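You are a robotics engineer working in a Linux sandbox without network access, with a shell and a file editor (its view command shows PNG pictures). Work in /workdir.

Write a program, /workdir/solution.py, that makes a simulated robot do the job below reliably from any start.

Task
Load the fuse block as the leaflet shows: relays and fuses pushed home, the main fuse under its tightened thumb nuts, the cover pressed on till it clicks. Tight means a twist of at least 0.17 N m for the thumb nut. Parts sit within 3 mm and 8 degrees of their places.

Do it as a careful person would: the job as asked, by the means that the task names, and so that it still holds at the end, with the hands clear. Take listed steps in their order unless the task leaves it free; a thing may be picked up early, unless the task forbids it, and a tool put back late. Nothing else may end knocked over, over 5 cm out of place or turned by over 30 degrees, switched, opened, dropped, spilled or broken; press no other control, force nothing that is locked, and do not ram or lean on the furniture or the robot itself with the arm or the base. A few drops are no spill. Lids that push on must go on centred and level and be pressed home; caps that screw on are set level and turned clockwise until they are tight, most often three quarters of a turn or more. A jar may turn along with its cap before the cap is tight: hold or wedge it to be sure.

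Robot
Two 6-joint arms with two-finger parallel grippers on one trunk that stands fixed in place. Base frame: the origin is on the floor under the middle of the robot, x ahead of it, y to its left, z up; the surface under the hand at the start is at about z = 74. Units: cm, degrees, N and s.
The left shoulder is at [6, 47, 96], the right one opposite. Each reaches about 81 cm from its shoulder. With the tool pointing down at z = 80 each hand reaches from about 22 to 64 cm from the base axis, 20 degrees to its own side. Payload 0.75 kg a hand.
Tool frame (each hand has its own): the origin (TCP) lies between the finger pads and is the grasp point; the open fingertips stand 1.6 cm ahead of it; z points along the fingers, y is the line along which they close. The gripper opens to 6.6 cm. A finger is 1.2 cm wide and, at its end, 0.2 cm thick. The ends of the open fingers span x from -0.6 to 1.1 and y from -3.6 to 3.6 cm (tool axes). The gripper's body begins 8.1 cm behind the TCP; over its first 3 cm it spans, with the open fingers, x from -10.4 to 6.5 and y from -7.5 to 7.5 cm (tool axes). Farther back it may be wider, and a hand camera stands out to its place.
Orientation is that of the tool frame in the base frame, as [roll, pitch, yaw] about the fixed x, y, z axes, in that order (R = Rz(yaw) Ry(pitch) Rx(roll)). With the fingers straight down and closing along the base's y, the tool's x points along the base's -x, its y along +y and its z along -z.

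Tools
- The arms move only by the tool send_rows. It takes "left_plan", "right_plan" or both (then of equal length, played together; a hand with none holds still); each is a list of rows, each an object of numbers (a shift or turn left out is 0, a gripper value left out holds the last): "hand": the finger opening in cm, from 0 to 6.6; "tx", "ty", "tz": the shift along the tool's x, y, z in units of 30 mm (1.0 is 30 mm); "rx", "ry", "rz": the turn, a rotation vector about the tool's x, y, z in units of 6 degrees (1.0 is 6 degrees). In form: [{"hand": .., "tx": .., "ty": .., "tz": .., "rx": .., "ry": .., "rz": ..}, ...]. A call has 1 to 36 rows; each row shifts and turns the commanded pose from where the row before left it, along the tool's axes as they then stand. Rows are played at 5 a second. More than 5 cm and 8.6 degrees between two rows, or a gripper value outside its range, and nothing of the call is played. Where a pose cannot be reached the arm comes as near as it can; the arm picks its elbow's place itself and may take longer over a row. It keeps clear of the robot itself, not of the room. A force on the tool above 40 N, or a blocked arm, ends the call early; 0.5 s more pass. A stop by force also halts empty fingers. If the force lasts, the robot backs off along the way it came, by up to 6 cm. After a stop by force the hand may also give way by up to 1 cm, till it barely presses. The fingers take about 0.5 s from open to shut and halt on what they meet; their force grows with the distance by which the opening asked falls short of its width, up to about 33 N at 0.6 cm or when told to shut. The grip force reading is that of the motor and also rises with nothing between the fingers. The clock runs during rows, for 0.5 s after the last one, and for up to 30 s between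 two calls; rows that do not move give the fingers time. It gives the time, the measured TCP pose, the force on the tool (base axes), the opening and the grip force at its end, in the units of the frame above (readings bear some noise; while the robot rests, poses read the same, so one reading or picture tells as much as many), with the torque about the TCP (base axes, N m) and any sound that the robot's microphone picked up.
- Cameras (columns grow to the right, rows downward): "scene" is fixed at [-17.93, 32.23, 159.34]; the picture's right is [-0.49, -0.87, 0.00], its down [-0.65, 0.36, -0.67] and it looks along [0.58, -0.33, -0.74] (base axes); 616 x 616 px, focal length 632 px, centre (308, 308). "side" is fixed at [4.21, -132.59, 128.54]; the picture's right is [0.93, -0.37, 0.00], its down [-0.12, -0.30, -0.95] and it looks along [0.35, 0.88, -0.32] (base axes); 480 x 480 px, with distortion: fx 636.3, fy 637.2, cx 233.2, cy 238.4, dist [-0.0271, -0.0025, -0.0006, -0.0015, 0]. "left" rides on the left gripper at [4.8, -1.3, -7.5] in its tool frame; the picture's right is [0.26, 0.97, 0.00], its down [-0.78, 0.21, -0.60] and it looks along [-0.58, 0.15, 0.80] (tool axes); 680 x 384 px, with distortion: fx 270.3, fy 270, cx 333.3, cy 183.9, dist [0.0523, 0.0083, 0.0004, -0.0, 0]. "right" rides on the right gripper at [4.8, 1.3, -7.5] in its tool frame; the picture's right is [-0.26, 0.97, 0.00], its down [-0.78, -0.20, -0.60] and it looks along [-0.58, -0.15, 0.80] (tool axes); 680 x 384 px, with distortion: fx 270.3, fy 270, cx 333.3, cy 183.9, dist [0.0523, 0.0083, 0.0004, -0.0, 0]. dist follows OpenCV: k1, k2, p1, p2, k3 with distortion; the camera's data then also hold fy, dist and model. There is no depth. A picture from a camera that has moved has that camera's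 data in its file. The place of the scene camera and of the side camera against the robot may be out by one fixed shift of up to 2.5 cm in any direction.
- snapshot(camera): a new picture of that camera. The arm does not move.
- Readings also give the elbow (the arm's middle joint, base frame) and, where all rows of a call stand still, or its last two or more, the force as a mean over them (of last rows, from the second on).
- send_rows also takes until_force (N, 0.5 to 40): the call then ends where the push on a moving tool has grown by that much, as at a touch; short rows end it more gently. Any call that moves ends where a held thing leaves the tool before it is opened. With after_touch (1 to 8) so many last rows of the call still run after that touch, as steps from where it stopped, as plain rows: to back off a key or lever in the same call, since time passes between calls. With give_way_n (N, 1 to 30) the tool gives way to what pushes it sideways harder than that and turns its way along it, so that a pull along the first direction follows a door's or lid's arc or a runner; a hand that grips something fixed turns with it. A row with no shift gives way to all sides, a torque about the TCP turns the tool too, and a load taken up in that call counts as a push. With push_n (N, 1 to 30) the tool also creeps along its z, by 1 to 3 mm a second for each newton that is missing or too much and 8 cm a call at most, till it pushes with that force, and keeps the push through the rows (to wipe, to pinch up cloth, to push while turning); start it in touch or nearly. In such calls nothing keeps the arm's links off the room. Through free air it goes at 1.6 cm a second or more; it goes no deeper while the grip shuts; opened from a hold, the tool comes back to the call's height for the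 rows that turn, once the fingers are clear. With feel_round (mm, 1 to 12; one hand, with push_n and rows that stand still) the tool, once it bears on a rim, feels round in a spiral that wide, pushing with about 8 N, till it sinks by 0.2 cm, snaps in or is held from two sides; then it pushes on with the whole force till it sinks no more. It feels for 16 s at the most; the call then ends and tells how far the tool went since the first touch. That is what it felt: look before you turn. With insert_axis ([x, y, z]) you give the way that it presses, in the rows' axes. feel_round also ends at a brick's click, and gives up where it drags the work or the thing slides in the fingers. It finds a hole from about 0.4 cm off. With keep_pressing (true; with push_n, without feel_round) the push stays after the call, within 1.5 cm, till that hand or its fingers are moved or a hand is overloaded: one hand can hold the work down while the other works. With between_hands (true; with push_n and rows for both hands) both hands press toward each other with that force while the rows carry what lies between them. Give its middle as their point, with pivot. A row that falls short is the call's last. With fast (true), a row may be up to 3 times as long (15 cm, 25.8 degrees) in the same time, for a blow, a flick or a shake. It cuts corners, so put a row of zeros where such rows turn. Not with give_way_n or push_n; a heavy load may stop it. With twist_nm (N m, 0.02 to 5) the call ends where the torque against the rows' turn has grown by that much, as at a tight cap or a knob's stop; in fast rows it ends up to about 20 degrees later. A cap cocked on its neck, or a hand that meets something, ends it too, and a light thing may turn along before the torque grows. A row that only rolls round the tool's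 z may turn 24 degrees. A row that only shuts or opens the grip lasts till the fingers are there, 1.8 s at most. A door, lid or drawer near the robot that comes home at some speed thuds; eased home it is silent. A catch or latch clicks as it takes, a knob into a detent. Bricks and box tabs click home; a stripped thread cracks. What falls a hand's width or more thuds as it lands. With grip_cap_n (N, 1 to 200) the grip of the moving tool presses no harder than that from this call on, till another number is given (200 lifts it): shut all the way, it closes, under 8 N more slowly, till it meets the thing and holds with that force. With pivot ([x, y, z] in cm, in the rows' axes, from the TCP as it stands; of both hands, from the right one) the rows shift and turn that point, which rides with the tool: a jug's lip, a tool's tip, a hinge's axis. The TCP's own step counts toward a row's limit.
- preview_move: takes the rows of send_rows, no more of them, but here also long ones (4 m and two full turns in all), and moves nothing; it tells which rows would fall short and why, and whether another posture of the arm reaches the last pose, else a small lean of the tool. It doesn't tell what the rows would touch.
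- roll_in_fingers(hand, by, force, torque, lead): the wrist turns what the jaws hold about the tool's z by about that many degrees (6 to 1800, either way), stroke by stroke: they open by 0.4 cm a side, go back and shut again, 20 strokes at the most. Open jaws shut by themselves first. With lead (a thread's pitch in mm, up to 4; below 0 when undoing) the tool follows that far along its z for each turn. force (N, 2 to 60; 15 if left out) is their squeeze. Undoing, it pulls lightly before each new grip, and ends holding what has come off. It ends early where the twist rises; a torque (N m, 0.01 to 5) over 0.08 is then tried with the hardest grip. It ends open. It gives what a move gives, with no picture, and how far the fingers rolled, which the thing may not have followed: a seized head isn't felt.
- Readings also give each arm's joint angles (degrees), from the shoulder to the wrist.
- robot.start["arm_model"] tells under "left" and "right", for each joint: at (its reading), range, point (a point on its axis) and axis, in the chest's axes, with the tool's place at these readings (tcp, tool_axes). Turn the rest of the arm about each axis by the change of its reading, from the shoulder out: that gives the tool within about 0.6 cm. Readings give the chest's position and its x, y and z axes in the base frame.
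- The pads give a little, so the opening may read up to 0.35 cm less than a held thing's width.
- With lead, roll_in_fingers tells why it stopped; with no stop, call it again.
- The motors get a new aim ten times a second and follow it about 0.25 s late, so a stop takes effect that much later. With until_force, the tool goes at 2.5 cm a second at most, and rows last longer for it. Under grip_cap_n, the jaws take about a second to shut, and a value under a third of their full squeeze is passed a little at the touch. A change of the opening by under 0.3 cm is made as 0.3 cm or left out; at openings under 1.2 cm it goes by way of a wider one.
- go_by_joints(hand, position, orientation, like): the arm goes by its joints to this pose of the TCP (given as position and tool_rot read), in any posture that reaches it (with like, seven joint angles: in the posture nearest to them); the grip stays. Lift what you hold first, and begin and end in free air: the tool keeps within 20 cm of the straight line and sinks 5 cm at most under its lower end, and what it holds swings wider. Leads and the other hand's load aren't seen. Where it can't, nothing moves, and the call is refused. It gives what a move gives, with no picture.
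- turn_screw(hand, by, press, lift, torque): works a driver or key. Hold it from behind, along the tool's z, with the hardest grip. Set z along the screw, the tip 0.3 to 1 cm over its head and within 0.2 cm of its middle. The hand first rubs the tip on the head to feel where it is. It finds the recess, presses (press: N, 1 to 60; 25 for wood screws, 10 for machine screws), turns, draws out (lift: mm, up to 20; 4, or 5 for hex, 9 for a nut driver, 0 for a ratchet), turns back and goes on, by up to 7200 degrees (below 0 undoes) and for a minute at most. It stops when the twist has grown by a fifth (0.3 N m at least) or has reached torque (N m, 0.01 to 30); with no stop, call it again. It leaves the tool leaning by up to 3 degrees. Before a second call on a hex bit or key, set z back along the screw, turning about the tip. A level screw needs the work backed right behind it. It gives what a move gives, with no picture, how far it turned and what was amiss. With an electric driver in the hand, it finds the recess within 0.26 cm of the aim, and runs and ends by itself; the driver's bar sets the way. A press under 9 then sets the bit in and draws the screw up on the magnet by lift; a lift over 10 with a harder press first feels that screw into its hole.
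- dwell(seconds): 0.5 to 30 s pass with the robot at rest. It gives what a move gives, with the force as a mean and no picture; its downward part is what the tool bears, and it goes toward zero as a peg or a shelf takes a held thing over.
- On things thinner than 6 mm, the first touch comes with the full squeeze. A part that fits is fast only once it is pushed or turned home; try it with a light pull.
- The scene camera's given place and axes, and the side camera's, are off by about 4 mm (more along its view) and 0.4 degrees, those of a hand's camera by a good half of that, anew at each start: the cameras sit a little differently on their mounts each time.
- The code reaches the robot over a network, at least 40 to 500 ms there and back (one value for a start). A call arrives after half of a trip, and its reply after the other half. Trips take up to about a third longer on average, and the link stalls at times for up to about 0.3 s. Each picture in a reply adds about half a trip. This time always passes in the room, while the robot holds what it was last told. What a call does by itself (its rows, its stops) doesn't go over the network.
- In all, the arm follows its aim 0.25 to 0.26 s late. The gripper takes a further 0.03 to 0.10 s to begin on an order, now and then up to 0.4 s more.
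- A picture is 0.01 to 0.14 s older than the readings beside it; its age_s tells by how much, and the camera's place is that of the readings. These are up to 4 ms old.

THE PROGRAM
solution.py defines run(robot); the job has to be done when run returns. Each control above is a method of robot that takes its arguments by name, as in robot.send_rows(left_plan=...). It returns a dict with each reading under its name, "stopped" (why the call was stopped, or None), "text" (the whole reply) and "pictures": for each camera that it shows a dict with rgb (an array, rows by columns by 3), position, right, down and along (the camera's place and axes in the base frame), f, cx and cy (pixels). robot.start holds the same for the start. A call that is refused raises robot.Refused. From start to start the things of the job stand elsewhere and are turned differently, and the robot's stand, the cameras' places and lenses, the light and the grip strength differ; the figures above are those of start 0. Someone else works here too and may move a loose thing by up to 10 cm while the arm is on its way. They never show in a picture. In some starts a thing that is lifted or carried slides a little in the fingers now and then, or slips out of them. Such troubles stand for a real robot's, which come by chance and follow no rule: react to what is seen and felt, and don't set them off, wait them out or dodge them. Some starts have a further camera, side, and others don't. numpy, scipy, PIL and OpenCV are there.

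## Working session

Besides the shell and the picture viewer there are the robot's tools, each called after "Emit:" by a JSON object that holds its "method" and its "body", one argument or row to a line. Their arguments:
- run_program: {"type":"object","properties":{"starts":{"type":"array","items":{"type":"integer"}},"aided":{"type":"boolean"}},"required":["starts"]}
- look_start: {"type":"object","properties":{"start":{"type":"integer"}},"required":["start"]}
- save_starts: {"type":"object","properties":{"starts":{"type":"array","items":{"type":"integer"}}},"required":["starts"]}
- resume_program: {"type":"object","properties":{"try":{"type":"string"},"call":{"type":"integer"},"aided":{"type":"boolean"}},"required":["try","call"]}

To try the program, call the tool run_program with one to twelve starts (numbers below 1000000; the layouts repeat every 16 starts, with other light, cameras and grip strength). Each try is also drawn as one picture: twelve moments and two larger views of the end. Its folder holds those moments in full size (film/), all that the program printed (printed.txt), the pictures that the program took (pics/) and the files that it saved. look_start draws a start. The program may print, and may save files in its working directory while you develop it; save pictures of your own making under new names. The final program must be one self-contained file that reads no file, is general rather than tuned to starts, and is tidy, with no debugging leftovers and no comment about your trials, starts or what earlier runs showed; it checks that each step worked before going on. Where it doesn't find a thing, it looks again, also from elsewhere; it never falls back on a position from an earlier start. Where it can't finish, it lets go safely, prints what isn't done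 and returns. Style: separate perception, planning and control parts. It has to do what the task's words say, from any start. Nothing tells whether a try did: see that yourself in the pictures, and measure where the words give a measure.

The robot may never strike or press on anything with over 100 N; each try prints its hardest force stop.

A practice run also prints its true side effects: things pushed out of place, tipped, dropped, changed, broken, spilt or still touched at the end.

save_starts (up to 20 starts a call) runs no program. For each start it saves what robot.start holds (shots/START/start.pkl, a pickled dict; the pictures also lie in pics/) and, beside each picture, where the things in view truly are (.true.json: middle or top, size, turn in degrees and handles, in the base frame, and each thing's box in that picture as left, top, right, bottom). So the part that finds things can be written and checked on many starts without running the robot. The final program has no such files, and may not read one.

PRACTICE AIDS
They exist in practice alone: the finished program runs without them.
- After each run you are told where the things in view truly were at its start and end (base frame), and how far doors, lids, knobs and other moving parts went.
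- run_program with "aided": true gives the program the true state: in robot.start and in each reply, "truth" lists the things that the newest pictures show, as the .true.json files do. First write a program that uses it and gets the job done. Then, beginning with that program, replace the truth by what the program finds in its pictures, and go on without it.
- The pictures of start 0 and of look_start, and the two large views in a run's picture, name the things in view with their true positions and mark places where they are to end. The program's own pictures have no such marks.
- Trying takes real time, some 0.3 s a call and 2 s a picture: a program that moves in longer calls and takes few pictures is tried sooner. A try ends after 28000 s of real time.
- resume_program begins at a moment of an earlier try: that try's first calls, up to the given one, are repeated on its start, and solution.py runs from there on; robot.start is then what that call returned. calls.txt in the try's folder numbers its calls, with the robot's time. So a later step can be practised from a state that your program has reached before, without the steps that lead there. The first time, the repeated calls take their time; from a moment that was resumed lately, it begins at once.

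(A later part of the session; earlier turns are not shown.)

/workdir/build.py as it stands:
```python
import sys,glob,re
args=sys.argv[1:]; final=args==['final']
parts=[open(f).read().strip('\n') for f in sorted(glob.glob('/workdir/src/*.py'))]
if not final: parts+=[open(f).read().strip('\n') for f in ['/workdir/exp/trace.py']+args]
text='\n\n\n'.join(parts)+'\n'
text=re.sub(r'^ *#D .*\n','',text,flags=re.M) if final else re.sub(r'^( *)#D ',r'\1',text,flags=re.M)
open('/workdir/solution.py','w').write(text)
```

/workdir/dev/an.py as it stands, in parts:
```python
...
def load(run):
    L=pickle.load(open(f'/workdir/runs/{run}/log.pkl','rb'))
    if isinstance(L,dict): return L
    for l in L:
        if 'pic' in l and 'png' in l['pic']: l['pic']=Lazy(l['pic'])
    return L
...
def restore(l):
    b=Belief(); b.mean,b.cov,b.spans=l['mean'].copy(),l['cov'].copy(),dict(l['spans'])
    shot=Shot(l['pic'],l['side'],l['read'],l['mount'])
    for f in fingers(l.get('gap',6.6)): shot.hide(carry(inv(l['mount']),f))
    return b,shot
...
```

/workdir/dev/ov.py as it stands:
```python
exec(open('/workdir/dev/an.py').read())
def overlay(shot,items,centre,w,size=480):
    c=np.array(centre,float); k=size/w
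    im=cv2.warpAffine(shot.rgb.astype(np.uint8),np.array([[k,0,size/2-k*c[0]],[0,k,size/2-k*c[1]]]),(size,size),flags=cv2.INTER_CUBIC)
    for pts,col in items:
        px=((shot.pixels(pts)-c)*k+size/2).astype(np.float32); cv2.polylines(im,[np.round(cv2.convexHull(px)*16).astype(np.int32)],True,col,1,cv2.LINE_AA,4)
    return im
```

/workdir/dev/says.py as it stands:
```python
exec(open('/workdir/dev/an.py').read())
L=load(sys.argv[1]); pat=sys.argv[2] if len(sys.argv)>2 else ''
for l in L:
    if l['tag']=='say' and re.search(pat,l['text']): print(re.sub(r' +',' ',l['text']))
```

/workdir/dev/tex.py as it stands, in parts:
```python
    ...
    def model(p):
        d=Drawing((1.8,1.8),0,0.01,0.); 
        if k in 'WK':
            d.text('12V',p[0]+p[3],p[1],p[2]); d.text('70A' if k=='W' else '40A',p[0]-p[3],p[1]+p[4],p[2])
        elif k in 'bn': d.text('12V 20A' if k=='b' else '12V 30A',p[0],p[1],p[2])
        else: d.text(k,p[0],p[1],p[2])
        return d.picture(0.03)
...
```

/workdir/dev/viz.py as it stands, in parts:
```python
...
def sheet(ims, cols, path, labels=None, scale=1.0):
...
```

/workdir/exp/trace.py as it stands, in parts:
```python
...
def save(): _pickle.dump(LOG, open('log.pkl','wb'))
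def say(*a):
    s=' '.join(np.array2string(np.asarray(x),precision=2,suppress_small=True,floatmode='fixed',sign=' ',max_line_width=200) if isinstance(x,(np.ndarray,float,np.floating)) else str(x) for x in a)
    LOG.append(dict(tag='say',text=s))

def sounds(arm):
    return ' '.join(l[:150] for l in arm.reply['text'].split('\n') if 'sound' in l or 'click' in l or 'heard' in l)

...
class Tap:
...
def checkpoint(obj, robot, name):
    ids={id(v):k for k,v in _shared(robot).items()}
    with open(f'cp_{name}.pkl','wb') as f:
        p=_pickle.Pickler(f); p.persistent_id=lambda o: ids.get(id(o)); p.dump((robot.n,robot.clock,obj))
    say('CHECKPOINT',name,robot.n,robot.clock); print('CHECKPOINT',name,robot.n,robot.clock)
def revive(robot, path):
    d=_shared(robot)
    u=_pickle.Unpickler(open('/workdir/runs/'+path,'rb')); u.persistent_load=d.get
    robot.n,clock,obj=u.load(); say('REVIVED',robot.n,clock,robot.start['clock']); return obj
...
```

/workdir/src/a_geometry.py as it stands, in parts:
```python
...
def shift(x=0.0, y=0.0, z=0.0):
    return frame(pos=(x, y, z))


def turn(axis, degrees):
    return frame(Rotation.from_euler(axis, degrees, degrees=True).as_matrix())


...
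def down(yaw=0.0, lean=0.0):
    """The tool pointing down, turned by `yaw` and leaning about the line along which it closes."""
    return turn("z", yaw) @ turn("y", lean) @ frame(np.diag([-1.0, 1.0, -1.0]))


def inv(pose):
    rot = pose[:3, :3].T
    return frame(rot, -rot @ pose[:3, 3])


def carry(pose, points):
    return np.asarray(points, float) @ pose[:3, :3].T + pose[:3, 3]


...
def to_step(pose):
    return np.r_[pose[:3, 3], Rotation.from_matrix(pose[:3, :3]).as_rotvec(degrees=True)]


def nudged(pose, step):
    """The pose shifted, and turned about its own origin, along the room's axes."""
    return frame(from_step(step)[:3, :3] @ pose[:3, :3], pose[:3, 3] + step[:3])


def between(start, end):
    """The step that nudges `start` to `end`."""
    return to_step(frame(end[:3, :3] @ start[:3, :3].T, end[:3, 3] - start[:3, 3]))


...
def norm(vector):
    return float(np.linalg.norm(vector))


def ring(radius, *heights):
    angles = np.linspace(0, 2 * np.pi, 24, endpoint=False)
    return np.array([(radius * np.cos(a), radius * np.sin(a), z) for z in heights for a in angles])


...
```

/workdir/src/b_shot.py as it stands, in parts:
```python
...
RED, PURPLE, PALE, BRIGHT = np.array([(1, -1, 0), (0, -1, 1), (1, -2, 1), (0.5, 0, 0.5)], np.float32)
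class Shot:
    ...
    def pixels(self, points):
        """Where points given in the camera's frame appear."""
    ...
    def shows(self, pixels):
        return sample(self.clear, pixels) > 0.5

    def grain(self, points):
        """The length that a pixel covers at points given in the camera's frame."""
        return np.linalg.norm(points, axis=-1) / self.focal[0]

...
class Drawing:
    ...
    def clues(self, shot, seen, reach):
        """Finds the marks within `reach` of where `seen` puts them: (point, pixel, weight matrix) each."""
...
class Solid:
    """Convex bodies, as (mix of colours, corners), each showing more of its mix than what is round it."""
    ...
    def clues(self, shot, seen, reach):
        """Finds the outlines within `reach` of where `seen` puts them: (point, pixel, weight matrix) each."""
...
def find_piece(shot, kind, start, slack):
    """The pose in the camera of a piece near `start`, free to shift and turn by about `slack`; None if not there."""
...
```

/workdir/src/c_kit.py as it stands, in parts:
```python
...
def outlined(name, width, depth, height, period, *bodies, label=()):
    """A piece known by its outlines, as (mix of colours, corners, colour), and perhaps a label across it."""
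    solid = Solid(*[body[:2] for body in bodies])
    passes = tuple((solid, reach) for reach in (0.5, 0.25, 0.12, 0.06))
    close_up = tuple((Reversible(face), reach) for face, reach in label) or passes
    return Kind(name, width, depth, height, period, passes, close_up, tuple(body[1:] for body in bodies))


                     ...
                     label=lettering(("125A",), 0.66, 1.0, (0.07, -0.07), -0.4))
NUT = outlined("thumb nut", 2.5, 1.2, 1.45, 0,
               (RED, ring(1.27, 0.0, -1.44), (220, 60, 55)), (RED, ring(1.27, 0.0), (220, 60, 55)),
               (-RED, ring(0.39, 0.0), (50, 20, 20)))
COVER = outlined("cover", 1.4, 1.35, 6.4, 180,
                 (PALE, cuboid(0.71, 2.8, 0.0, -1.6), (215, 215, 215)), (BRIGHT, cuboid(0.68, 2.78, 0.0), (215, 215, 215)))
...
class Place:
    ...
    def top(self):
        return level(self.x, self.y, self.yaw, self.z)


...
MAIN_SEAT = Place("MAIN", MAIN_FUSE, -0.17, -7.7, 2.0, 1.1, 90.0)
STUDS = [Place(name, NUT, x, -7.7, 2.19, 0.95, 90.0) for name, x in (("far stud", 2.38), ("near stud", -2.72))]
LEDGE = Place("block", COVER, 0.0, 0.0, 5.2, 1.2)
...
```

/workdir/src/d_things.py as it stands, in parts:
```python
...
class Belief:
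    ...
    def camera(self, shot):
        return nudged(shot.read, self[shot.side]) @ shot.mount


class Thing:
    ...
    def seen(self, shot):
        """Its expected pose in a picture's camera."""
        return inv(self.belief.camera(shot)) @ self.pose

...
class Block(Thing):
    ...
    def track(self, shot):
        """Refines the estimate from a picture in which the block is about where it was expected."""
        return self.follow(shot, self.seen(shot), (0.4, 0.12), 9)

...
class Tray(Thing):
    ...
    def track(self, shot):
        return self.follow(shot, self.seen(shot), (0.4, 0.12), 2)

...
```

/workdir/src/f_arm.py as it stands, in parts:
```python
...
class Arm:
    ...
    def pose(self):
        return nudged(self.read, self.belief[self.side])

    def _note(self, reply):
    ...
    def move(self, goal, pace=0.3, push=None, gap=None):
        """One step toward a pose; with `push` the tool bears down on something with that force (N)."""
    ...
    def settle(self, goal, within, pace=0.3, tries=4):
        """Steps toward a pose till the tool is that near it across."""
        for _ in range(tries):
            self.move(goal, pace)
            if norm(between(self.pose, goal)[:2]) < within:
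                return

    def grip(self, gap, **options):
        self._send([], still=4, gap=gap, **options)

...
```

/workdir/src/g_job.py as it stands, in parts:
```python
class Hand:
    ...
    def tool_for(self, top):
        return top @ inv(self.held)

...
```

Emit:
{"method": "resume_program", "body": {
  "try": "018_start0",
  "call": 73,
  "aided": true
}}

```text
start 0: the program ran to its end; ended at 147 s after 24 calls; force stops 0; side effects: wj nut2 is still touched; picture: runs/019_start0/film.png
truly, at the start (base frame, cm): main fuse middle [53.6, -22.5, 74.7], turned -109.0 degrees; large relay middle [47.0, 34.6, 76.5], turned 91.0 degrees; large relay middle [47.0, 40.1, 76.5], turned 91.0 degrees; large relay middle [47.1, 29.1, 76.5], turned 91.0 degrees; small relay middle [47.1, 23.6, 76.5], turned 91.0 degrees; small relay middle [41.4, 18.0, 76.5], turned 91.0 degrees; small relay middle [41.3, 23.5, 76.5], turned 91.0 degrees; small relay middle [47.2, 18.1, 76.5], turned 91.0 degrees; maxi fuse middle [36.5, 29.0, 76.2], turned 91.0 degrees; maxi fuse middle [41.2, 34.5, 76.2], turned 91.0 degrees; maxi fuse middle [36.4, 40.0, 76.2], turned 91.0 degrees; maxi fuse middle [36.6, 18.0, 76.2], turned 91.0 degrees; maxi fuse middle [36.4, 34.5, 76.2], turned 91.0 degrees; maxi fuse middle [41.2, 40.0, 76.2], turned 91.0 degrees; maxi fuse middle [36.5, 23.5, 76.2], turned 91.0 degrees; maxi fuse middle [41.3, 29.0, 76.2], turned 91.0 degrees
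truly, at the end (base frame, cm): main fuse middle [47.7, -11.6, 79.8], turned -90.0 degrees; large relay middle [47.0, 34.6, 76.5], turned 91.0 degrees; large relay middle [47.0, 40.1, 76.5], turned 91.0 degrees; large relay middle [47.1, 29.1, 76.5], turned 91.0 degrees; small relay middle [47.1, 23.6, 76.5], turned 91.0 degrees; small relay middle [41.4, 18.0, 76.5], turned 91.0 degrees; small relay middle [41.3, 23.5, 76.5], turned 91.0 degrees; small relay middle [47.2, 18.1, 76.5], turned 91.0 degrees; maxi fuse middle [36.5, 29.0, 76.2], turned 91.0 degrees; maxi fuse middle [41.2, 34.5, 76.2], turned 91.0 degrees; maxi fuse middle [36.4, 40.0, 76.2], turned 91.0 degrees; maxi fuse middle [36.6, 18.0, 76.2], turned 91.0 degrees; maxi fuse middle [36.4, 34.5, 76.2], turned 91.0 degrees; maxi fuse middle [41.2, 40.0, 76.2], turned 91.0 degrees; maxi fuse middle [36.5, 23.5, 76.2], turned 91.0 degrees; maxi fuse middle [41.3, 29.0, 76.2], turned 91.0 degrees
CHECKPOINT touch 85 134.7
CHECKPOINT turned 95 144.3
```

```bash
cd /workdir && python3 dev/says.py $(ls runs | tail -1)
```

```text
REVIVED 73 120.80 121.10
 rep 1 1 [ 0.05 0.08 1.45 0.51 0.04 35.07] F 0.50 
 a held [-0.38 -0.03 -0.27 0.03 -0.79] right_force: [-12.9, -11.5, 0.5] | right_moment: [0.16, -0.23, -0.01] | right_finger_gap: 2.33 | right_grasp_force: 33.3 | right joints allow a turn about the tool's z of: [160.0, -180.0]
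 rep 1 1 [-0.07 -0.01 1.29 -0.04 0.04 34.91] F 1.10 
 b held [-0.37 -0.01 -0.28 0.11 -0.84] right_force: [-2.7, -1.7, 1.1] | right_moment: [0.1, -0.31, 0.01] | right_finger_gap: 2.33 | right_grasp_force: 32.3 | right joints allow a turn about the tool's z of: [160.0, -180.0]
 rep 1 1 [ 0.02 -0.04 1.18 -0.03 -0.17 35.01] F 2.70 
 c held [-0.38 -0.03 -0.27 0.16 -0.89] right_force: [3.5, 3.7, 2.7] | right_moment: [-0.13, 0.29, -0.01] | right_finger_gap: 2.33 | right_grasp_force: 33.1 | right joints allow a turn about the tool's z of: [160.0, -180.0]
 rep 1 1 [ 0.06 -0.21 0.95 0.12 0.13 34.87] F 2.50 
 touch held [-0.25 -0.03 -0.28 0.12 -1.14] right_force: [-3.3, -4.4, 2.5] | right_moment: [0.1, 0.03, -0.01] | right_finger_gap: 2.33 | right_grasp_force: 33.1 | right joints allow a turn about the tool's z of: [160.0, -180.0]
 rep 1 1 [ 0.05 -0.22 0.81 -0.31 -0.13 34.82] F -6.40 
 push held [-0.28 -0.01 -0.24 0.16 -1.27] right_force: [21.2, 16.5, -6.4] | right_moment: [-0.27, 0.2, -0.02] | right_finger_gap: 2.33 | right_grasp_force: 32.8 | right joints allow a turn about the tool's z of: [160.0, -180.0]
CHECKPOINT touch 85 134.70
 rep 1 1 [-0.04 -0.21 0.82 -0.34 -0.10 19.81] F 1.30 
 turn 20 held [-0.26 -0.02 -0.27 0.21 -1.40] right_force: [5.5, 3.2, 1.3] | right_moment: [0.11, 0.06, -0.04] | right_finger_gap: 2.33 | right_grasp_force: 32.7 | right joints allow a turn about the tool's z of: [150.0, -200.0]
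 rep 1 1 [-0.08 -0.22 0.84 -0.22 -0.03 5.16] F -1.00 
 turn 5 held [-0.26 -0.03 -0.25 0.23 -1.58] right_force: [-6.8, -6.0, -1.0] | right_moment: [0.23, -0.16, 0.0] | right_finger_gap: 2.33 | right_grasp_force: 33.0 | right joints allow a turn about the tool's z of: [130.0, -210.0]
 rep 1 1 [ -0.13 -0.18 0.85 -0.28 -0.23 -10.04] F 4.00 
 turn -10 held [-0.26 -0.03 -0.23 0.32 -1.71] right_force: [-2.9, -4.2, 4.0] | right_moment: [0.16, 0.04, 0.01] | right_finger_gap: 2.33 | right_grasp_force: 33.1 | right joints allow a turn about the tool's z of: [120.0, -230.0]
 rep 1 1 [ -0.16 -0.14 0.82 -0.13 -0.22 -24.90] F 4.80 
 turn -25 held [-0.27 -0.04 -0.25 0.40 -1.86] right_force: [-11.1, -12.3, 4.8] | right_moment: [0.4, -0.24, 0.02] | right_finger_gap: 2.33 | right_grasp_force: 32.9 | right joints allow a turn about the tool's z of: [100.0, -240.0]
 rep 1 1 [ -0.25 -0.08 0.77 -0.11 0.01 -39.90] F 4.40 
 turn -40 held [-0.24 0.00 -0.29 0.46 -1.89] right_force: [-12.4, -12.6, 4.4] | right_moment: [0.49, -0.33, 0.01] | right_finger_gap: 2.33 | right_grasp_force: 32.9 | right joints allow a turn about the tool's z of: [90.0, -260.0]
CHECKPOINT turned 95 144.30
 rep 1 1 [ -0.27 -0.07 0.75 -0.04 0.18 -40.18] F -18.40 
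 lift held [-0.23 0.01 -0.32 0.57 -1.95] right_force: [-5.0, -5.7, -18.4] | right_moment: [0.01, 0.0, 0.0] | right_finger_gap: 2.33 | right_grasp_force: 33.3 | right joints allow a turn about the tool's z of: [90.0, -260.0]
```

```bash
cd /workdir && python3 - <<'E' | sed 's/  */ /g'
exec(open('/workdir/dev/ov.py').read())
L=load('019_start0'); K=[i for i,l in enumerate(L) if l['tag']=='look']
T=[];ims=[];shots=[]
for k in K:
    b,shot=restore(L[k]); B=Block(b); B.track(shot); S=B.seen(shot)
    T.append(inv(S)@inv(shot.mount)); shots.append((shot,S))
T=np.array(T)
A=np.vstack([np.c_[t[:2,:2],-np.eye(2)] for t in T[4:10]]); y=np.concatenate([-(t[:2,3]+t[:2,2]*1.2) for t in T[4:10]])
x=np.linalg.lstsq(A,y,rcond=None)[0]; print('tool xy, stud xy',x,'res',A@x-y)
A2=A[:,:2]; y2=y+np.tile([-2.72,-7.7],6); x2=np.linalg.lstsq(A2,y2,rcond=None)[0]; print('given stud',x2,A2@x2-y2)
print('tool z',T[:,2,3])
for (shot,S),t in list(zip(shots,T))[2:10:2]+[list(zip(shots,T))[9]]:
    p=S@shift(-2.72,-7.7)
    it=[(carry(p,ring(1.2,z)),c) for z,c in ((3.4,(255,255,0)),(1.6,(0,255,255)))]+[(carry(p,ring(0.39,3.4)),(255,255,0))]
    ims.append(overlay(shot,it,shot.pixels(carry(p,(0,0,2.3))),5/shot.grain(carry(p,(0,0,2.3)))))
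sheet(ims,3,'/tmp/a.png')
E
```

```text
tool xy, stud xy [ 0.52 0.12 -2.75 -7.71] res [ 0.01 0.01 -0.02 -0.02 0.00 0.00 0.00 0.00 0.00 0.00 -0.00 -0.00]
given stud [ 0.50 0.13] [-0.01 0.03 -0.03 -0.01 -0.00 0.00 0.00 -0.00 0.00 -0.01 -0.00 -0.02]
tool z [ 3.91 3.76 3.64 3.42 3.25 3.28 3.27 3.27 3.26 3.24 3.26]
```

View /tmp/a.png

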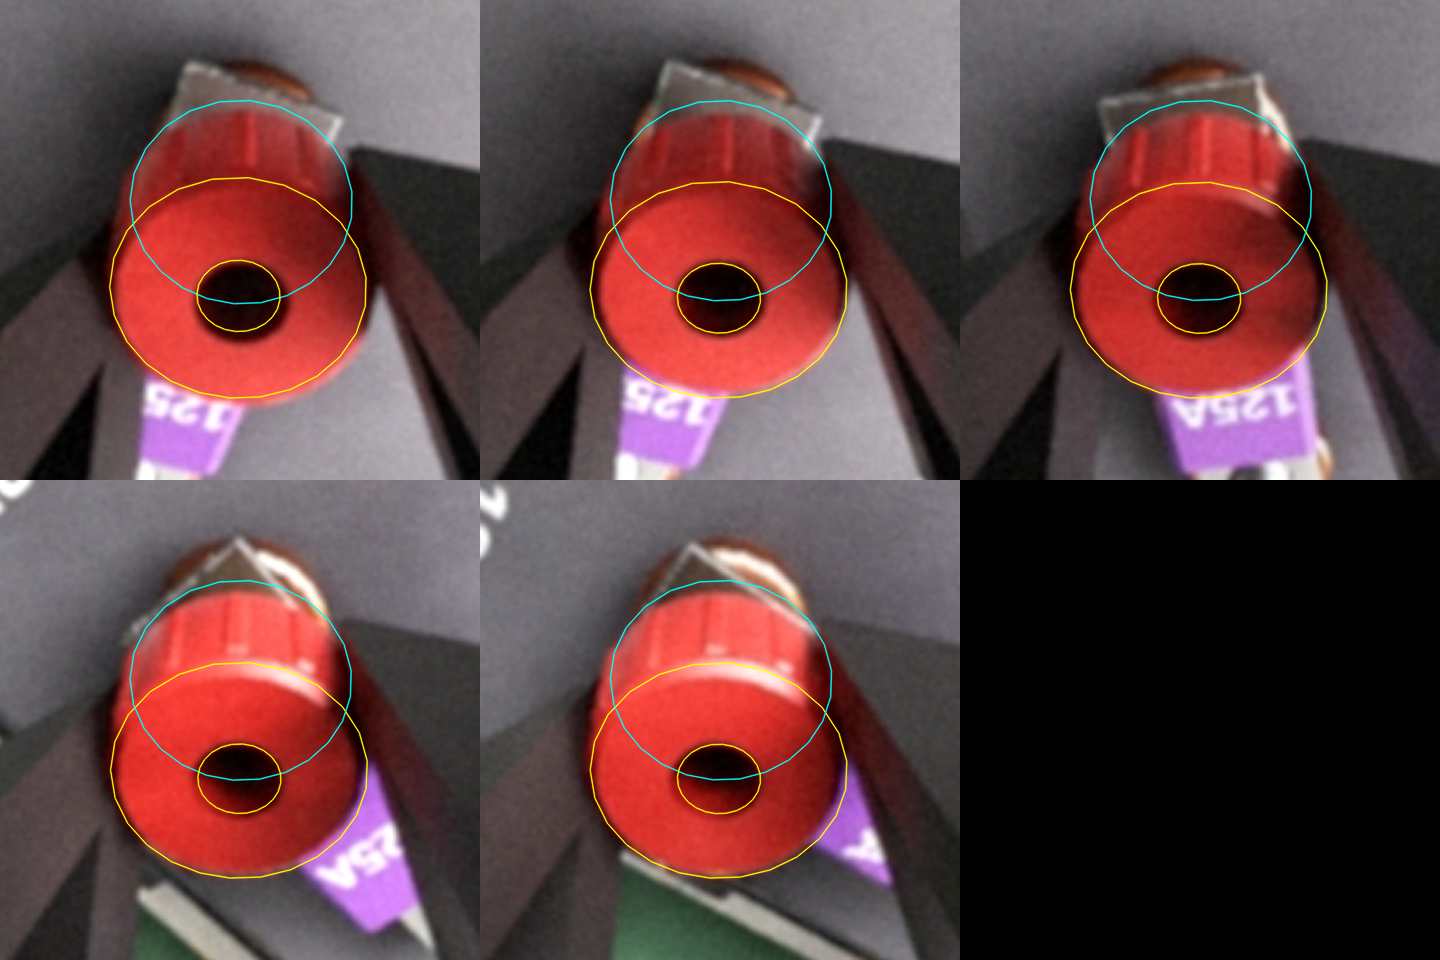

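```bash
cd /workdir && cat > dev/shape.py <<'E'
exec(open('/workdir/dev/ov.py').read())
from scipy.optimize import least_squares
def edges(shot,seen,bodies,reach):
    out=[]
    for b in bodies:
        s=Solid(b); s.COUNT=48; out.append(np.array([c[1] for c in s.clues(shot,seen,reach)]).reshape(-1,2))
    return out
def dist(shot,seen,body,px):
    h=cv2.convexHull(shot.pixels(carry(seen,body[1])).astype(np.float32)*16)
    return np.array([cv2.pointPolygonTest(h,(float(p[0]*16),float(p[1]*16)),True)/16 for p in px])
def fit(shots,model,x0,sig,reaches=(0.3,0.15,0.08,0.05)):
    """model(x,k)->(seen,bodies)"""
    x=np.array(x0,float); sig=np.array(sig,float)
    for r in reaches:
        E=[edges(s,*model(x,k),r) for k,s in enumerate(shots)]
        def f(v):
            v=x+v; o=[]
            for k,s in enumerate(shots):
                seen,B=model(v,k)
                for b,px in zip(B,E[k]): e=dist(s,seen,b,px)/0.5; o.append(np.sign(e)*np.sqrt(np.log1p(e*e)))
            return np.r_[np.concatenate(o),(v-x0)/sig]
        def jac(v):
            return np.stack([(f(v+d)-f(v-d))/0.01 for d in np.eye(len(x))*0.005],-1)
        R=least_squares(f,np.zeros(len(x)),jac,max_nfev=15); x=x+R.x
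    print('rms',np.sqrt(np.mean(R.fun**2)).round(2),'n',[len(e) for e in E[0]])
    return x
E
python3 - <<'E' | sed 's/  */ /g'
exec(open('/workdir/dev/shape.py').read())
np.set_printoptions(precision=3)
L=load('019_start0'); K=[i for i,l in enumerate(L) if l['tag']=='look']; shots=[];S=[]
for k in K[4:10]:
    b,shot=restore(L[k]); B=Block(b); B.track(shot); shots.append(shot); S.append(B.seen(shot)@shift(-2.74,-7.71))
def nut(d): return [(RED,np.r_[ring(d[0],0),ring(d[1],-0.12,-d[2])]),(-RED,ring(d[3],0))]
x=fit(shots,lambda x,k:(S[k]@shift(z=x[4]),nut(x)),[1.12,1.2,1.6,.39,3.4],[.2,.2,.5,.1,.5]); print(x)
ims=[overlay(s,[(carry(p@shift(z=x[4]),b[1]),(255,255,0)) for b in nut(x)],s.pixels(carry(p,(0,0,2.3))),4.5/s.grain(carry(p,(0,0,2.3))),400) for s,p in list(zip(shots,S))[::3]]
d=x[:4]
for run in ('018_start0','014_start0'):
  L=load(run); grp=[]
  for i,l in enumerate(L):
    if l['tag']=='follow' and l['name']=='thumb nut' and l['good']>30:
        k=max(j for j in range(i) if L[j]['tag']=='look'); b,shot=restore(L[k])
        if L[k]['where'][-2]=='seek':
            if grp: break
        grp.append((shot,b.camera(shot),l['seen']))
  sh=[g[0] for g in grp[1:]]; b0=None
  # same reading error for all views: take that of the last
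  err=between(grp[-1][0].read,grp[-1][1]@inv(grp[-1][0].mount)); cams=[nudged(s.read,err)@s.mount for s in sh]
  p0=(cams[-1]@grp[-1][2])[:3,3]; n=len(sh)
  y=fit(sh,lambda y,k:(inv(cams[k])@shift(*(y[:3]+y[7+3*k:10+3*k])),nut(y[3:7])),np.r_[p0,d,np.zeros(3*n)],np.r_[1,1,1,.03,.03,.3,.05,np.full(3*n,.05)],(0.6,.3,.15,.08,.05)); print(run,y[:7],'was',p0,'tool z',(cams[-1]@inv(sh[-1].mount))[2,3])
  for k in (0,2,n-1):
    p=inv(cams[k])@shift(*(y[:3]+y[7+3*k:10+3*k])); s=sh[k]
    ims.append(overlay(s,[(carry(p,b[1]),(255,255,0)) for b in nut(y[3:7])],s.pixels(carry(p,(0,0,-1))),4.5/s.grain(p[:3,3]),400))
sheet(ims,4,'/tmp/a.png')
E
```

```text
rms 0.71 n [28, 48]
[ 1.120 1.228 1.454 0.414 3.456]
rms 0.73 n [46, 35]
018_start0 [ 44.126 -28.091 75.973 1.122 1.212 1.484 0.402] was [ 44.336 -28.114 75.453] tool z 75.70434131452816
rms 0.77 n [46, 37]
014_start0 [ 44.291 -27.987 75.972 1.113 1.212 1.494 0.404] was [ 44.532 -27.898 75.466] tool z 75.59472751075783
```

View /tmp/a.png

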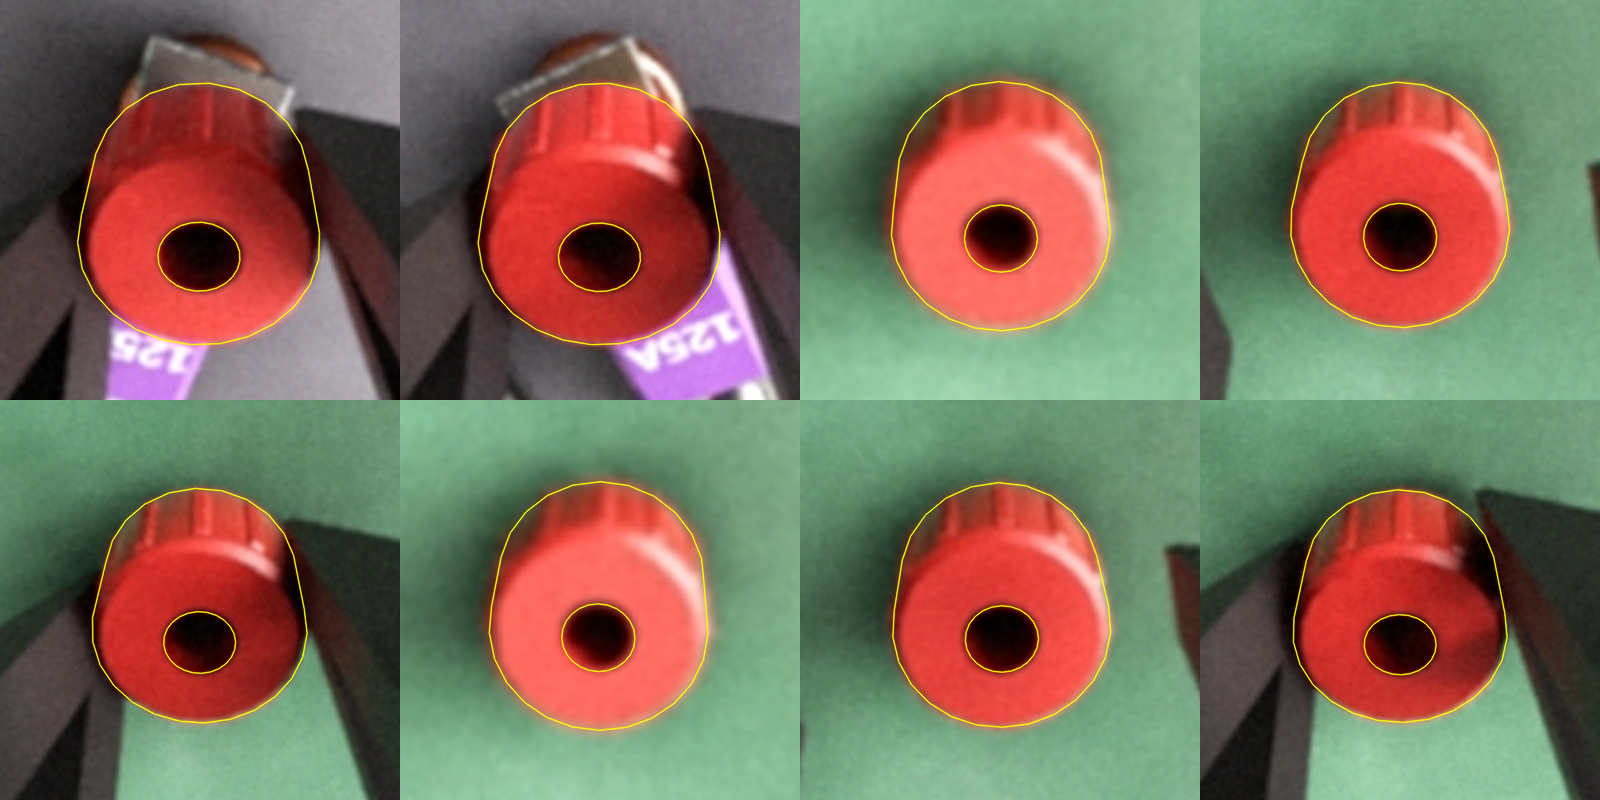

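```bash
cd /workdir && python3 - <<'E' | sed 's/  */ /g'
exec(open('/workdir/dev/ov.py').read())
L=load('018_start0'); ims=[];lab=[]
for i,l in enumerate(L):
    if l['tag']=='look' and l['side']=='right':
        b,shot=restore(l); print(i,l['where'][-2],l['read'][:3,3],b['right'][:3]) if i>20 else 0
        cam=b.camera(shot)
        for p in ((44.3,-28.1,75),(32.6,-21.4,75)):
            c=carry(inv(cam),p); px=shot.pixels(c); ray=np.array(p)-cam[:3,3]; el=np.degrees(np.arcsin(-ray[2]/norm(ray)))
            if c[2]>3 and 15<px[0]<665 and 15<px[1]<370 and el<55 and shot.shows(px):
                ims.append(overlay(shot,[],px,6/shot.grain(c),250)); lab.append(f'{i} el{el:.0f} d{norm(ray):.0f}')
from PIL import Image
im=np.array(Image.open('/workdir/start0/pics/000_side.png').convert('RGB')); r=im[...,0].astype(int)-im[...,1]
n,_,st,ce=cv2.connectedComponentsWithStats(((r>70)&(im[...,2]<110)).astype(np.uint8))
for s,c in zip(st[1:],ce[1:]):
    if 60<s[4]<260 and 250<c[0]<420 and c[1]>250: x,y=map(int,c); ims.append(cv2.resize(im[y-16:y+16,x-16:x+16],(250,250),interpolation=cv2.INTER_CUBIC)); lab.append(f'side {x},{y}')
sheet(ims[-12:],6,'/tmp/a.png',lab[-12:])
E
```

```text
28 close_in [ 52.32 -21.24 85.13] [-0.32 -0.37 -0.28]
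33 close_in [ 53.33 -22.18 80.55] [-0.35 -0.50 0.01]
37 close_in [ 53.99 -22.41 78.09] [-0.40 -0.38 0.02]
41 close_in [ 53.95 -22.53 75.99] [-0.44 -0.29 0.00]
44 take [ 53.97 -22.54 75.94] [-0.43 -0.23 0.00]
51 take [ 53.90 -22.62 82.48] [-0.43 -0.25 -0.02]
57 enter [ 46.75 -11.38 86.59] [-0.43 -0.25 -0.02]
61 offset [ 48.13 -11.94 84.34] [-0.62 -0.04 -0.22]
67 offset [ 48.03 -11.89 83.09] [-0.50 -0.10 -0.19]
75 offset [ 48.02 -11.86 82.61] [-0.49 -0.09 -0.17]
91 offset [ 48.01 -11.96 81.43] [-0.46 -0.09 -0.16]
97 offset [ 48.07 -11.94 81.03] [-0.48 -0.09 -0.19]
108 inspect [ 47.96 -12.10 86.01] [-0.49 -0.03 -0.16]
117 seek [ 44.65 -31.90 96.56] [-0.51 -0.08 -0.13]
125 close_in [ 42.36 -27.50 83.90] [-0.50 0.04 0.76]
130 close_in [ 44.39 -28.38 80.92] [-0.51 0.03 0.05]
134 close_in [ 45.00 -28.04 78.21] [-0.37 -0.13 -0.02]
138 close_in [ 45.09 -28.03 75.92] [-0.38 -0.16 -0.13]
141 take [ 45.11 -27.99 75.92] [-0.38 -0.19 -0.22]
148 take [ 45.04 -28.02 82.62] [-0.37 -0.19 -0.22]
156 go [ 44.73 -11.71 86.54] [-0.37 -0.19 -0.22]
160 offset [ 45.42 -11.97 83.87] [-0.33 0.08 -0.17]
```

View /tmp/a.png

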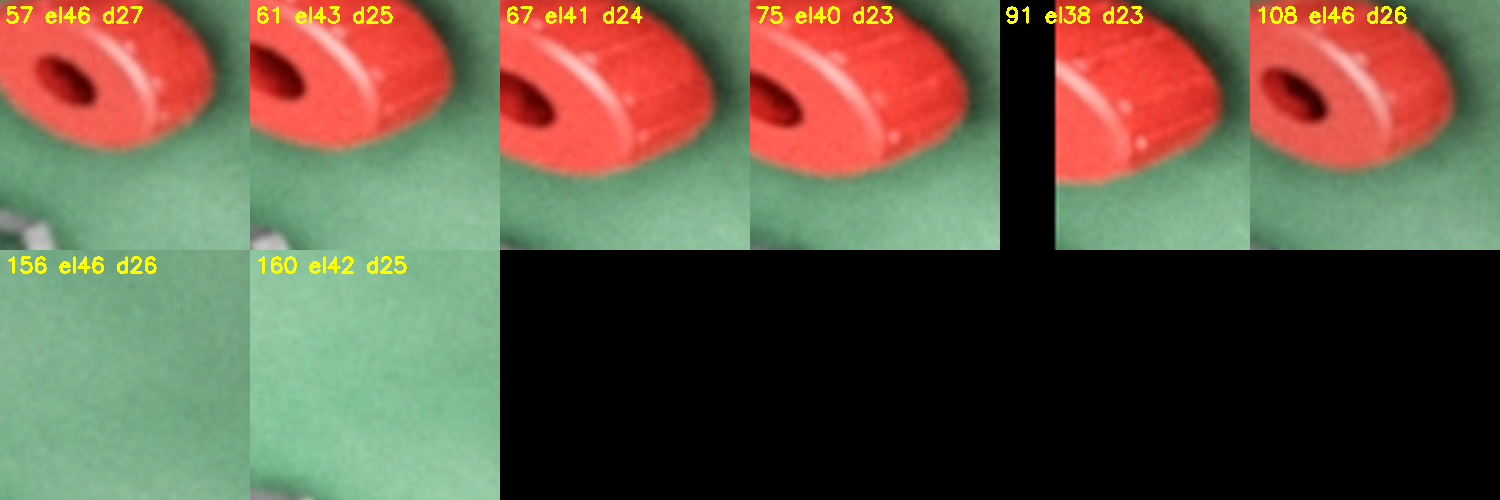

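```bash
cd /workdir && python3 - <<'E'
s=open('/workdir/src/c_kit.py').read()
a=s.index('NUT = outlined'); b=s.index('COVER = outlined')
s=s[:a]+'''NUT = outlined("thumb nut", 2.42, 1.2, 2.1, 0,
               (RED, np.vstack([ring(1.12, 0.0), ring(1.22, -0.12, -1.48)]), (220, 60, 55)),
               (-RED, ring(0.408, 0.0), (50, 20, 20)))
'''+s[b:]
s=s.replace('x, -7.7, 2.19, 0.95, 90.0) for name, x in (("far stud", 2.38), ("near stud", -2.72))','x, -7.71, 2.85, 0.6, 90.0) for name, x in (("far stud", 2.37), ("near stud", -2.74))')
open('/workdir/src/c_kit.py','w').write(s)
E
cat > exp/n2.py <<'E'
def go(robot):
    j=revive(robot,'019_start0/cp_turned.pkl'); h=j.right; arm=h.arm; stud=STUDS[1]
    h.held=inv(arm.pose)@j.block.pose@stud.top@shift(z=0.58)@turn('z',-40)
    def at(z,spin=0.): return h.tool_for(j.block.pose@stud.top@shift(z=z)@turn('z',spin))
    def look():
        shot=arm.look(); j.block.track(shot); e=j.block.seen(shot)@stud.top
        s=find_piece(shot,NUT,e@shift(z=look.z),np.array([.02,.02,.3,.1,.1,.01]))
        if s is not None: look.z=(inv(e)@s)[2,3]
        return look.z
    look.z=0.6
    say('z',look())
    for k in range(14):
        arm.grip(3.3); z=look()
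        arm.move(at(z,40),3.); arm.move(at(z,40),3.); arm.grip(0.)
        M=[]
        for s in (20,0,-20,-40):
            arm.move(at(z,s),3.,push=0.); M.append(arm.reply['right_moment'][2])
            if abs(M[-1])>0.15: break
        say(k,'z',z,'M',M,'gap',arm.gap,'off',to_step(inv(j.block.pose@stud.top)@h.top),sounds(arm))
        if abs(M[-1])>0.15: break
        checkpoint(j,robot,f's{k}')
    say('z',look())
def run(robot):
    try: go(Tap(robot))
    finally: save()
E
python3 build.py exp/n2.py; sed -i 's/; print(.CHECKPOINT.,name,robot.n,robot.clock)//' exp/trace.py; python3 build.py exp/n2.py; tail -2 runs/019*/calls.txt
```

```text
96 146.4 s send_rows
97 146.7 s snapshot
```

Emit:
{"method": "resume_program", "body": {
  "try": "019_start0",
  "call": 95,
  "aided": true
}}

```text
start 0: the program ran to its end; ended at 240 s after 56 calls; force stops 0; side effects: wj nut2 is still touched; picture: runs/020_start0/film.png
truly, at the start (base frame, cm): main fuse middle [53.6, -22.5, 74.7], turned -109.0 degrees; large relay middle [47.0, 34.6, 76.5], turned 91.0 degrees; large relay middle [47.0, 40.1, 76.5], turned 91.0 degrees; large relay middle [47.1, 29.1, 76.5], turned 91.0 degrees; small relay middle [47.1, 23.6, 76.5], turned 91.0 degrees; small relay middle [41.4, 18.0, 76.5], turned 91.0 degrees; small relay middle [41.3, 23.5, 76.5], turned 91.0 degrees; small relay middle [47.2, 18.1, 76.5], turned 91.0 degrees; maxi fuse middle [36.5, 29.0, 76.2], turned 91.0 degrees; maxi fuse middle [41.2, 34.5, 76.2], turned 91.0 degrees; maxi fuse middle [36.4, 40.0, 76.2], turned 91.0 degrees; maxi fuse middle [36.6, 18.0, 76.2], turned 91.0 degrees; maxi fuse middle [36.4, 34.5, 76.2], turned 91.0 degrees; maxi fuse middle [41.2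, 40.0, 76.2], turned 91.0 degrees; maxi fuse middle [36.5, 23.5, 76.2], turned 91.0 degrees; maxi fuse middle [41.3, 29.0, 76.2], turned 91.0 degrees
truly, at the end (base frame, cm): main fuse middle [47.8, -11.4, 79.8], turned -90.0 degrees; large relay middle [47.0, 34.6, 76.5], turned 91.0 degrees; large relay middle [47.0, 40.1, 76.5], turned 91.0 degrees; large relay middle [47.1, 29.1, 76.5], turned 91.0 degrees; small relay middle [47.1, 23.6, 76.5], turned 91.0 degrees; small relay middle [41.4, 18.0, 76.5], turned 91.0 degrees; small relay middle [41.3, 23.5, 76.5], turned 91.0 degrees; small relay middle [47.2, 18.1, 76.5], turned 91.0 degrees; maxi fuse middle [36.5, 29.0, 76.2], turned 91.0 degrees; maxi fuse middle [41.2, 34.5, 76.2], turned 91.0 degrees; maxi fuse middle [36.4, 40.0, 76.2], turned 91.0 degrees; maxi fuse middle [36.6, 18.0, 76.2], turned 91.0 degrees; maxi fuse middle [36.4, 34.5, 76.2], turned 91.0 degrees; maxi fuse middle [41.2, 40.0, 76.2], turned 91.0 degrees; maxi fuse middle [36.5, 23.5, 76.2], turned 91.0 degrees; maxi fuse middle [41.3, 29.0, 76.2], turned 91.0 degrees
```

```bash
cd /workdir && python3 dev/says.py $(ls runs | tail -1)
```

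```text
REVIVED 95 144.30 144.60
z 0.61
0 z 0.61 M [0.08, 0.04, 0.04, 0.07] gap 2.36 off [ -0.01 -0.06 0.50 0.04 0.01 -39.09] 
CHECKPOINT s0 105 160.20
1 z 0.59 M [0.02, 0.01, 0.07, 0.07] gap 2.36 off [ -0.26 -0.26 0.67 -0.34 -0.09 -39.91] 
CHECKPOINT s1 114 175.00
2 z 0.56 M [0.03, 0.08, 0.05, 0.08] gap 2.33 off [ -0.05 -0.10 0.50 -0.01 0.11 -39.07] 
CHECKPOINT s2 123 190.80
3 z 0.55 M [0.02, 0.03, -0.01, 0.11] gap 2.33 off [ -0.03 -0.02 0.56 0.17 0.27 -39.49] 
CHECKPOINT s3 132 205.70
4 z 0.50 M [0.02, 0.03, 0.0, 0.02] gap 2.36 off [ 0.00 0.00 0.36 -0.14 0.05 -38.40] 
CHECKPOINT s4 141 220.60
5 z 0.50 M [0.04, 0.09, -0.01, 0.18] gap 2.33 off [ -0.06 -0.10 0.42 -0.00 0.09 -39.10] 
z 0.47
```

```bash
cd /workdir && cat > exp/n3.py <<'E'
def go(robot):
    j=revive(robot,'020_start0/cp_s4.pkl'); h=j.right; arm=h.arm; stud=STUDS[1]
    def look():
        shot=arm.look(); j.block.track(shot); e=j.block.seen(shot)@stud.top
        s=find_piece(shot,NUT,e@shift(z=look.z),np.array([.02,.02,.3,.1,.1,.01]))
        if s is not None: look.z=(inv(e)@s)[2,3]
        return look.z
    def roll(by,still=1,**o):
        n=int(np.ceil(abs(by)/23.9)); rows=[dict(rz=by/n/6) for _ in range(n)]+[{}]*still
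        arm._note(robot.send_rows(right_plan=rows,**o)); arm.aim=arm.aim@turn('z',by)
    def at(z,spin): return j.block.pose@stud.top@shift(z=z+1.6-0.75)@turn('z',spin)@down(-90)@shift(-0.05,-0.1,0)
    look.z=0.5
    arm.grip(3.3); z=look()
    arm.move(at(z+0.2,60),3.)
    for k in range(22):
        z=look(); arm.settle(at(z,60),0.07); pos=(inv(arm.pose)@j.block.pose@stud.top@shift(z=z))[:3,3]
        arm.grip(0.); M=[]; gap=arm.gap
        for s in range(5):
            roll(24); M.append(arm.reply['right_moment'][2])
            if abs(M[-1])>0.16: break
        say(k,'z',z,'nut in tool',pos,'M',M,'gap',gap,arm.gap,sounds(arm))
        if abs(M[-1])>0.16: break
        arm.grip(3.3); roll(-120)
        checkpoint(j,robot,f's{k}')
    say('z',look())
def run(robot):
    try: go(Tap(robot))
    finally: save()
E
python3 build.py exp/n3.py
```

```text
(no output)
```

Emit:
{"method": "resume_program", "body": {
  "try": "020_start0",
  "call": 141,
  "aided": true
}}

```text
start 0: the program ran to its end; ended at 404 s after 124 calls; force stops 0; side effects: wj main fuse is still touched; wj nut2 is still touched; picture: runs/021_start0/film.png
truly, at the start (base frame, cm): main fuse middle [53.6, -22.5, 74.7], turned -109.0 degrees; large relay middle [47.0, 34.6, 76.5], turned 91.0 degrees; large relay middle [47.0, 40.1, 76.5], turned 91.0 degrees; large relay middle [47.1, 29.1, 76.5], turned 91.0 degrees; small relay middle [47.1, 23.6, 76.5], turned 91.0 degrees; small relay middle [41.4, 18.0, 76.5], turned 91.0 degrees; small relay middle [41.3, 23.5, 76.5], turned 91.0 degrees; small relay middle [47.2, 18.1, 76.5], turned 91.0 degrees; maxi fuse middle [36.5, 29.0, 76.2], turned 91.0 degrees; maxi fuse middle [41.2, 34.5, 76.2], turned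 91.0 degrees; maxi fuse middle [36.4, 40.0, 76.2], turned 91.0 degrees; maxi fuse middle [36.6, 18.0, 76.2], turned 91.0 degrees; maxi fuse middle [36.4, 34.5, 76.2], turned 91.0 degrees; maxi fuse middle [41.2, 40.0, 76.2], turned 91.0 degrees; maxi fuse middle [36.5, 23.5, 76.2], turned 91.0 degrees; maxi fuse middle [41.3, 29.0, 76.2], turned 91.0 degrees
truly, at the end (base frame, cm): main fuse middle [47.8, -11.6, 79.8], turned -90.0 degrees; large relay middle [47.0, 34.6, 76.5], turned 91.0 degrees; large relay middle [47.0, 40.1, 76.5], turned 91.0 degrees; large relay middle [47.1, 29.1, 76.5], turned 91.0 degrees; small relay middle [47.1, 23.6, 76.5], turned 91.0 degrees; small relay middle [41.4, 18.0, 76.5], turned 91.0 degrees; small relay middle [41.3, 23.5, 76.5], turned 91.0 degrees; small relay middle [47.2, 18.1, 76.5], turned 91.0 degrees; maxi fuse middle [36.5, 29.0, 76.2], turned 91.0 degrees; maxi fuse middle [41.2, 34.5, 76.2], turned 91.0 degrees; maxi fuse middle [36.4, 40.0, 76.2], turned 91.0 degrees; maxi fuse middle [36.6, 18.0, 76.2], turned 91.0 degrees; maxi fuse middle [36.4, 34.5, 76.2], turned 91.0 degrees; maxi fuse middle [41.2, 40.0, 76.2], turned 91.0 degrees; maxi fuse middle [36.5, 23.5, 76.2], turned 91.0 degrees; maxi fuse middle [41.3, 29.0, 76.2], turned 91.0 degrees
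```

```bash
cd /workdir && python3 dev/says.py $(ls runs | tail -1)
```

```text
REVIVED 141 220.60 220.60
0 z -0.28 nut in tool [ 0.03 0.13 0.77] M [0.1, 0.03, 0.1, 0.06, 0.07] gap 2.33 2.33 
CHECKPOINT s0 155 243.30
1 z -0.11 nut in tool [-0.12 0.32 0.74] M [0.03, 0.11, 0.02, 0.06, 0.02] gap 2.33 2.33 
CHECKPOINT s1 168 263.60
2 z -0.15 nut in tool [ 0.08 -0.01 0.80] M [0.0, 0.05, 0.05, 0.09, 0.05] gap 2.33 2.33 
CHECKPOINT s2 181 283.40
3 z -0.21 nut in tool [ 0.01 0.06 0.69] M [0.14, 0.09, 0.13, 0.12, 0.07] gap 2.33 2.33 
CHECKPOINT s3 191 298.10
4 z -0.20 nut in tool [-0.16 0.05 0.81] M [0.1, 0.08, 0.02, 0.04, -0.03] gap 2.29 2.29 
CHECKPOINT s4 204 316.30
5 z -0.26 nut in tool [ 0.04 0.07 0.89] M [0.0, 0.12, 0.08, 0.09, 0.03] gap 2.33 2.33 
CHECKPOINT s5 216 333.20
6 z -0.28 nut in tool [ 0.01 0.04 0.92] M [0.0, 0.02, 0.03, 0.02, 0.01] gap 2.33 2.33 
CHECKPOINT s6 227 349.10
7 z -0.41 nut in tool [ 0.06 0.18 0.90] M [0.15, 0.04, 0.12, 0.1, 0.15] gap 2.33 2.33 
CHECKPOINT s7 240 367.90
8 z -0.30 nut in tool [-0.06 -0.18 0.68] M [0.04, -0.03, 0.05, 0.05, 0.01] gap 2.36 2.36 
CHECKPOINT s8 253 387.70
9 z -0.51 nut in tool [ 0.08 0.17 1.00] M [0.12, 0.06, 0.12, 0.04, 0.19] gap 2.36 2.36 
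z 0.12
```

```bash
cd /workdir && python3 - <<'E' | sed 's/  */ /g'
exec(open('/workdir/dev/ov.py').read())
L=load('021_start0'); ims=[];lab=[]
for i,l in enumerate(L):
    if l['tag']=='look':
        b,shot=restore(l); B=Block(b); ok=B.track(shot); e=B.seen(shot)@STUDS[1].top
        f=[x for x in L[i:i+4] if x['tag']=='follow'][0]; p=[x for x in L[i:i+4] if x['tag']=='piece']
        print(i,ok,f['n'],f['good'],p[0]['good'] if p else None,b['right'],b['block'])
        ims.append(overlay(shot,[(carry(e@shift(z=0.4),bb[1]),(255,255,0)) for bb in NUT.passes[0][0].bodies],shot.pixels(carry(e,(0,0,-.5))),9/shot.grain(e[:3,3]),380)); lab.append(str(i))
sheet([ims[k] for k in (0,1,2,4,6,8,10,11)],4,'/tmp/a.png',[lab[k] for k in (0,1,2,4,6,8,10,11)])
E
```

```text
2 True 15 14 39 [-0.50 -0.19 -0.19 1.93 -0.91 1.52] [47.61 -4.16 -0.57]
7 False 6 4 28 [-0.50 -0.19 -0.19 1.93 -0.91 1.52] [47.61 -4.16 -0.57]
18 False 7 3 30 [-0.50 -0.19 -0.19 1.93 -0.91 1.52] [47.61 -4.16 -0.57]
33 False 2 2 35 [-0.50 -0.19 -0.19 1.93 -0.91 1.52] [47.61 -4.16 -0.57]
48 False 2 2 32 [-0.50 -0.19 -0.19 1.93 -0.91 1.52] [47.61 -4.16 -0.57]
57 False 8 7 38 [-0.50 -0.19 -0.19 1.93 -0.91 1.52] [47.61 -4.16 -0.57]
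72 False 7 3 32 [-0.50 -0.19 -0.19 1.93 -0.91 1.52] [47.61 -4.16 -0.57]
85 False 7 3 32 [-0.50 -0.19 -0.19 1.93 -0.91 1.52] [47.61 -4.16 -0.57]
96 False 2 2 34 [-0.50 -0.19 -0.19 1.93 -0.91 1.52] [47.61 -4.16 -0.57]
111 False 6 6 34 [-0.50 -0.19 -0.19 1.93 -0.91 1.52] [47.61 -4.16 -0.57]
126 False 6 4 35 [-0.50 -0.19 -0.19 1.93 -0.91 1.52] [47.61 -4.16 -0.57]
139 False 7 7 30 [-0.50 -0.19 -0.19 1.93 -0.91 1.52] [47.61 -4.16 -0.57]
```

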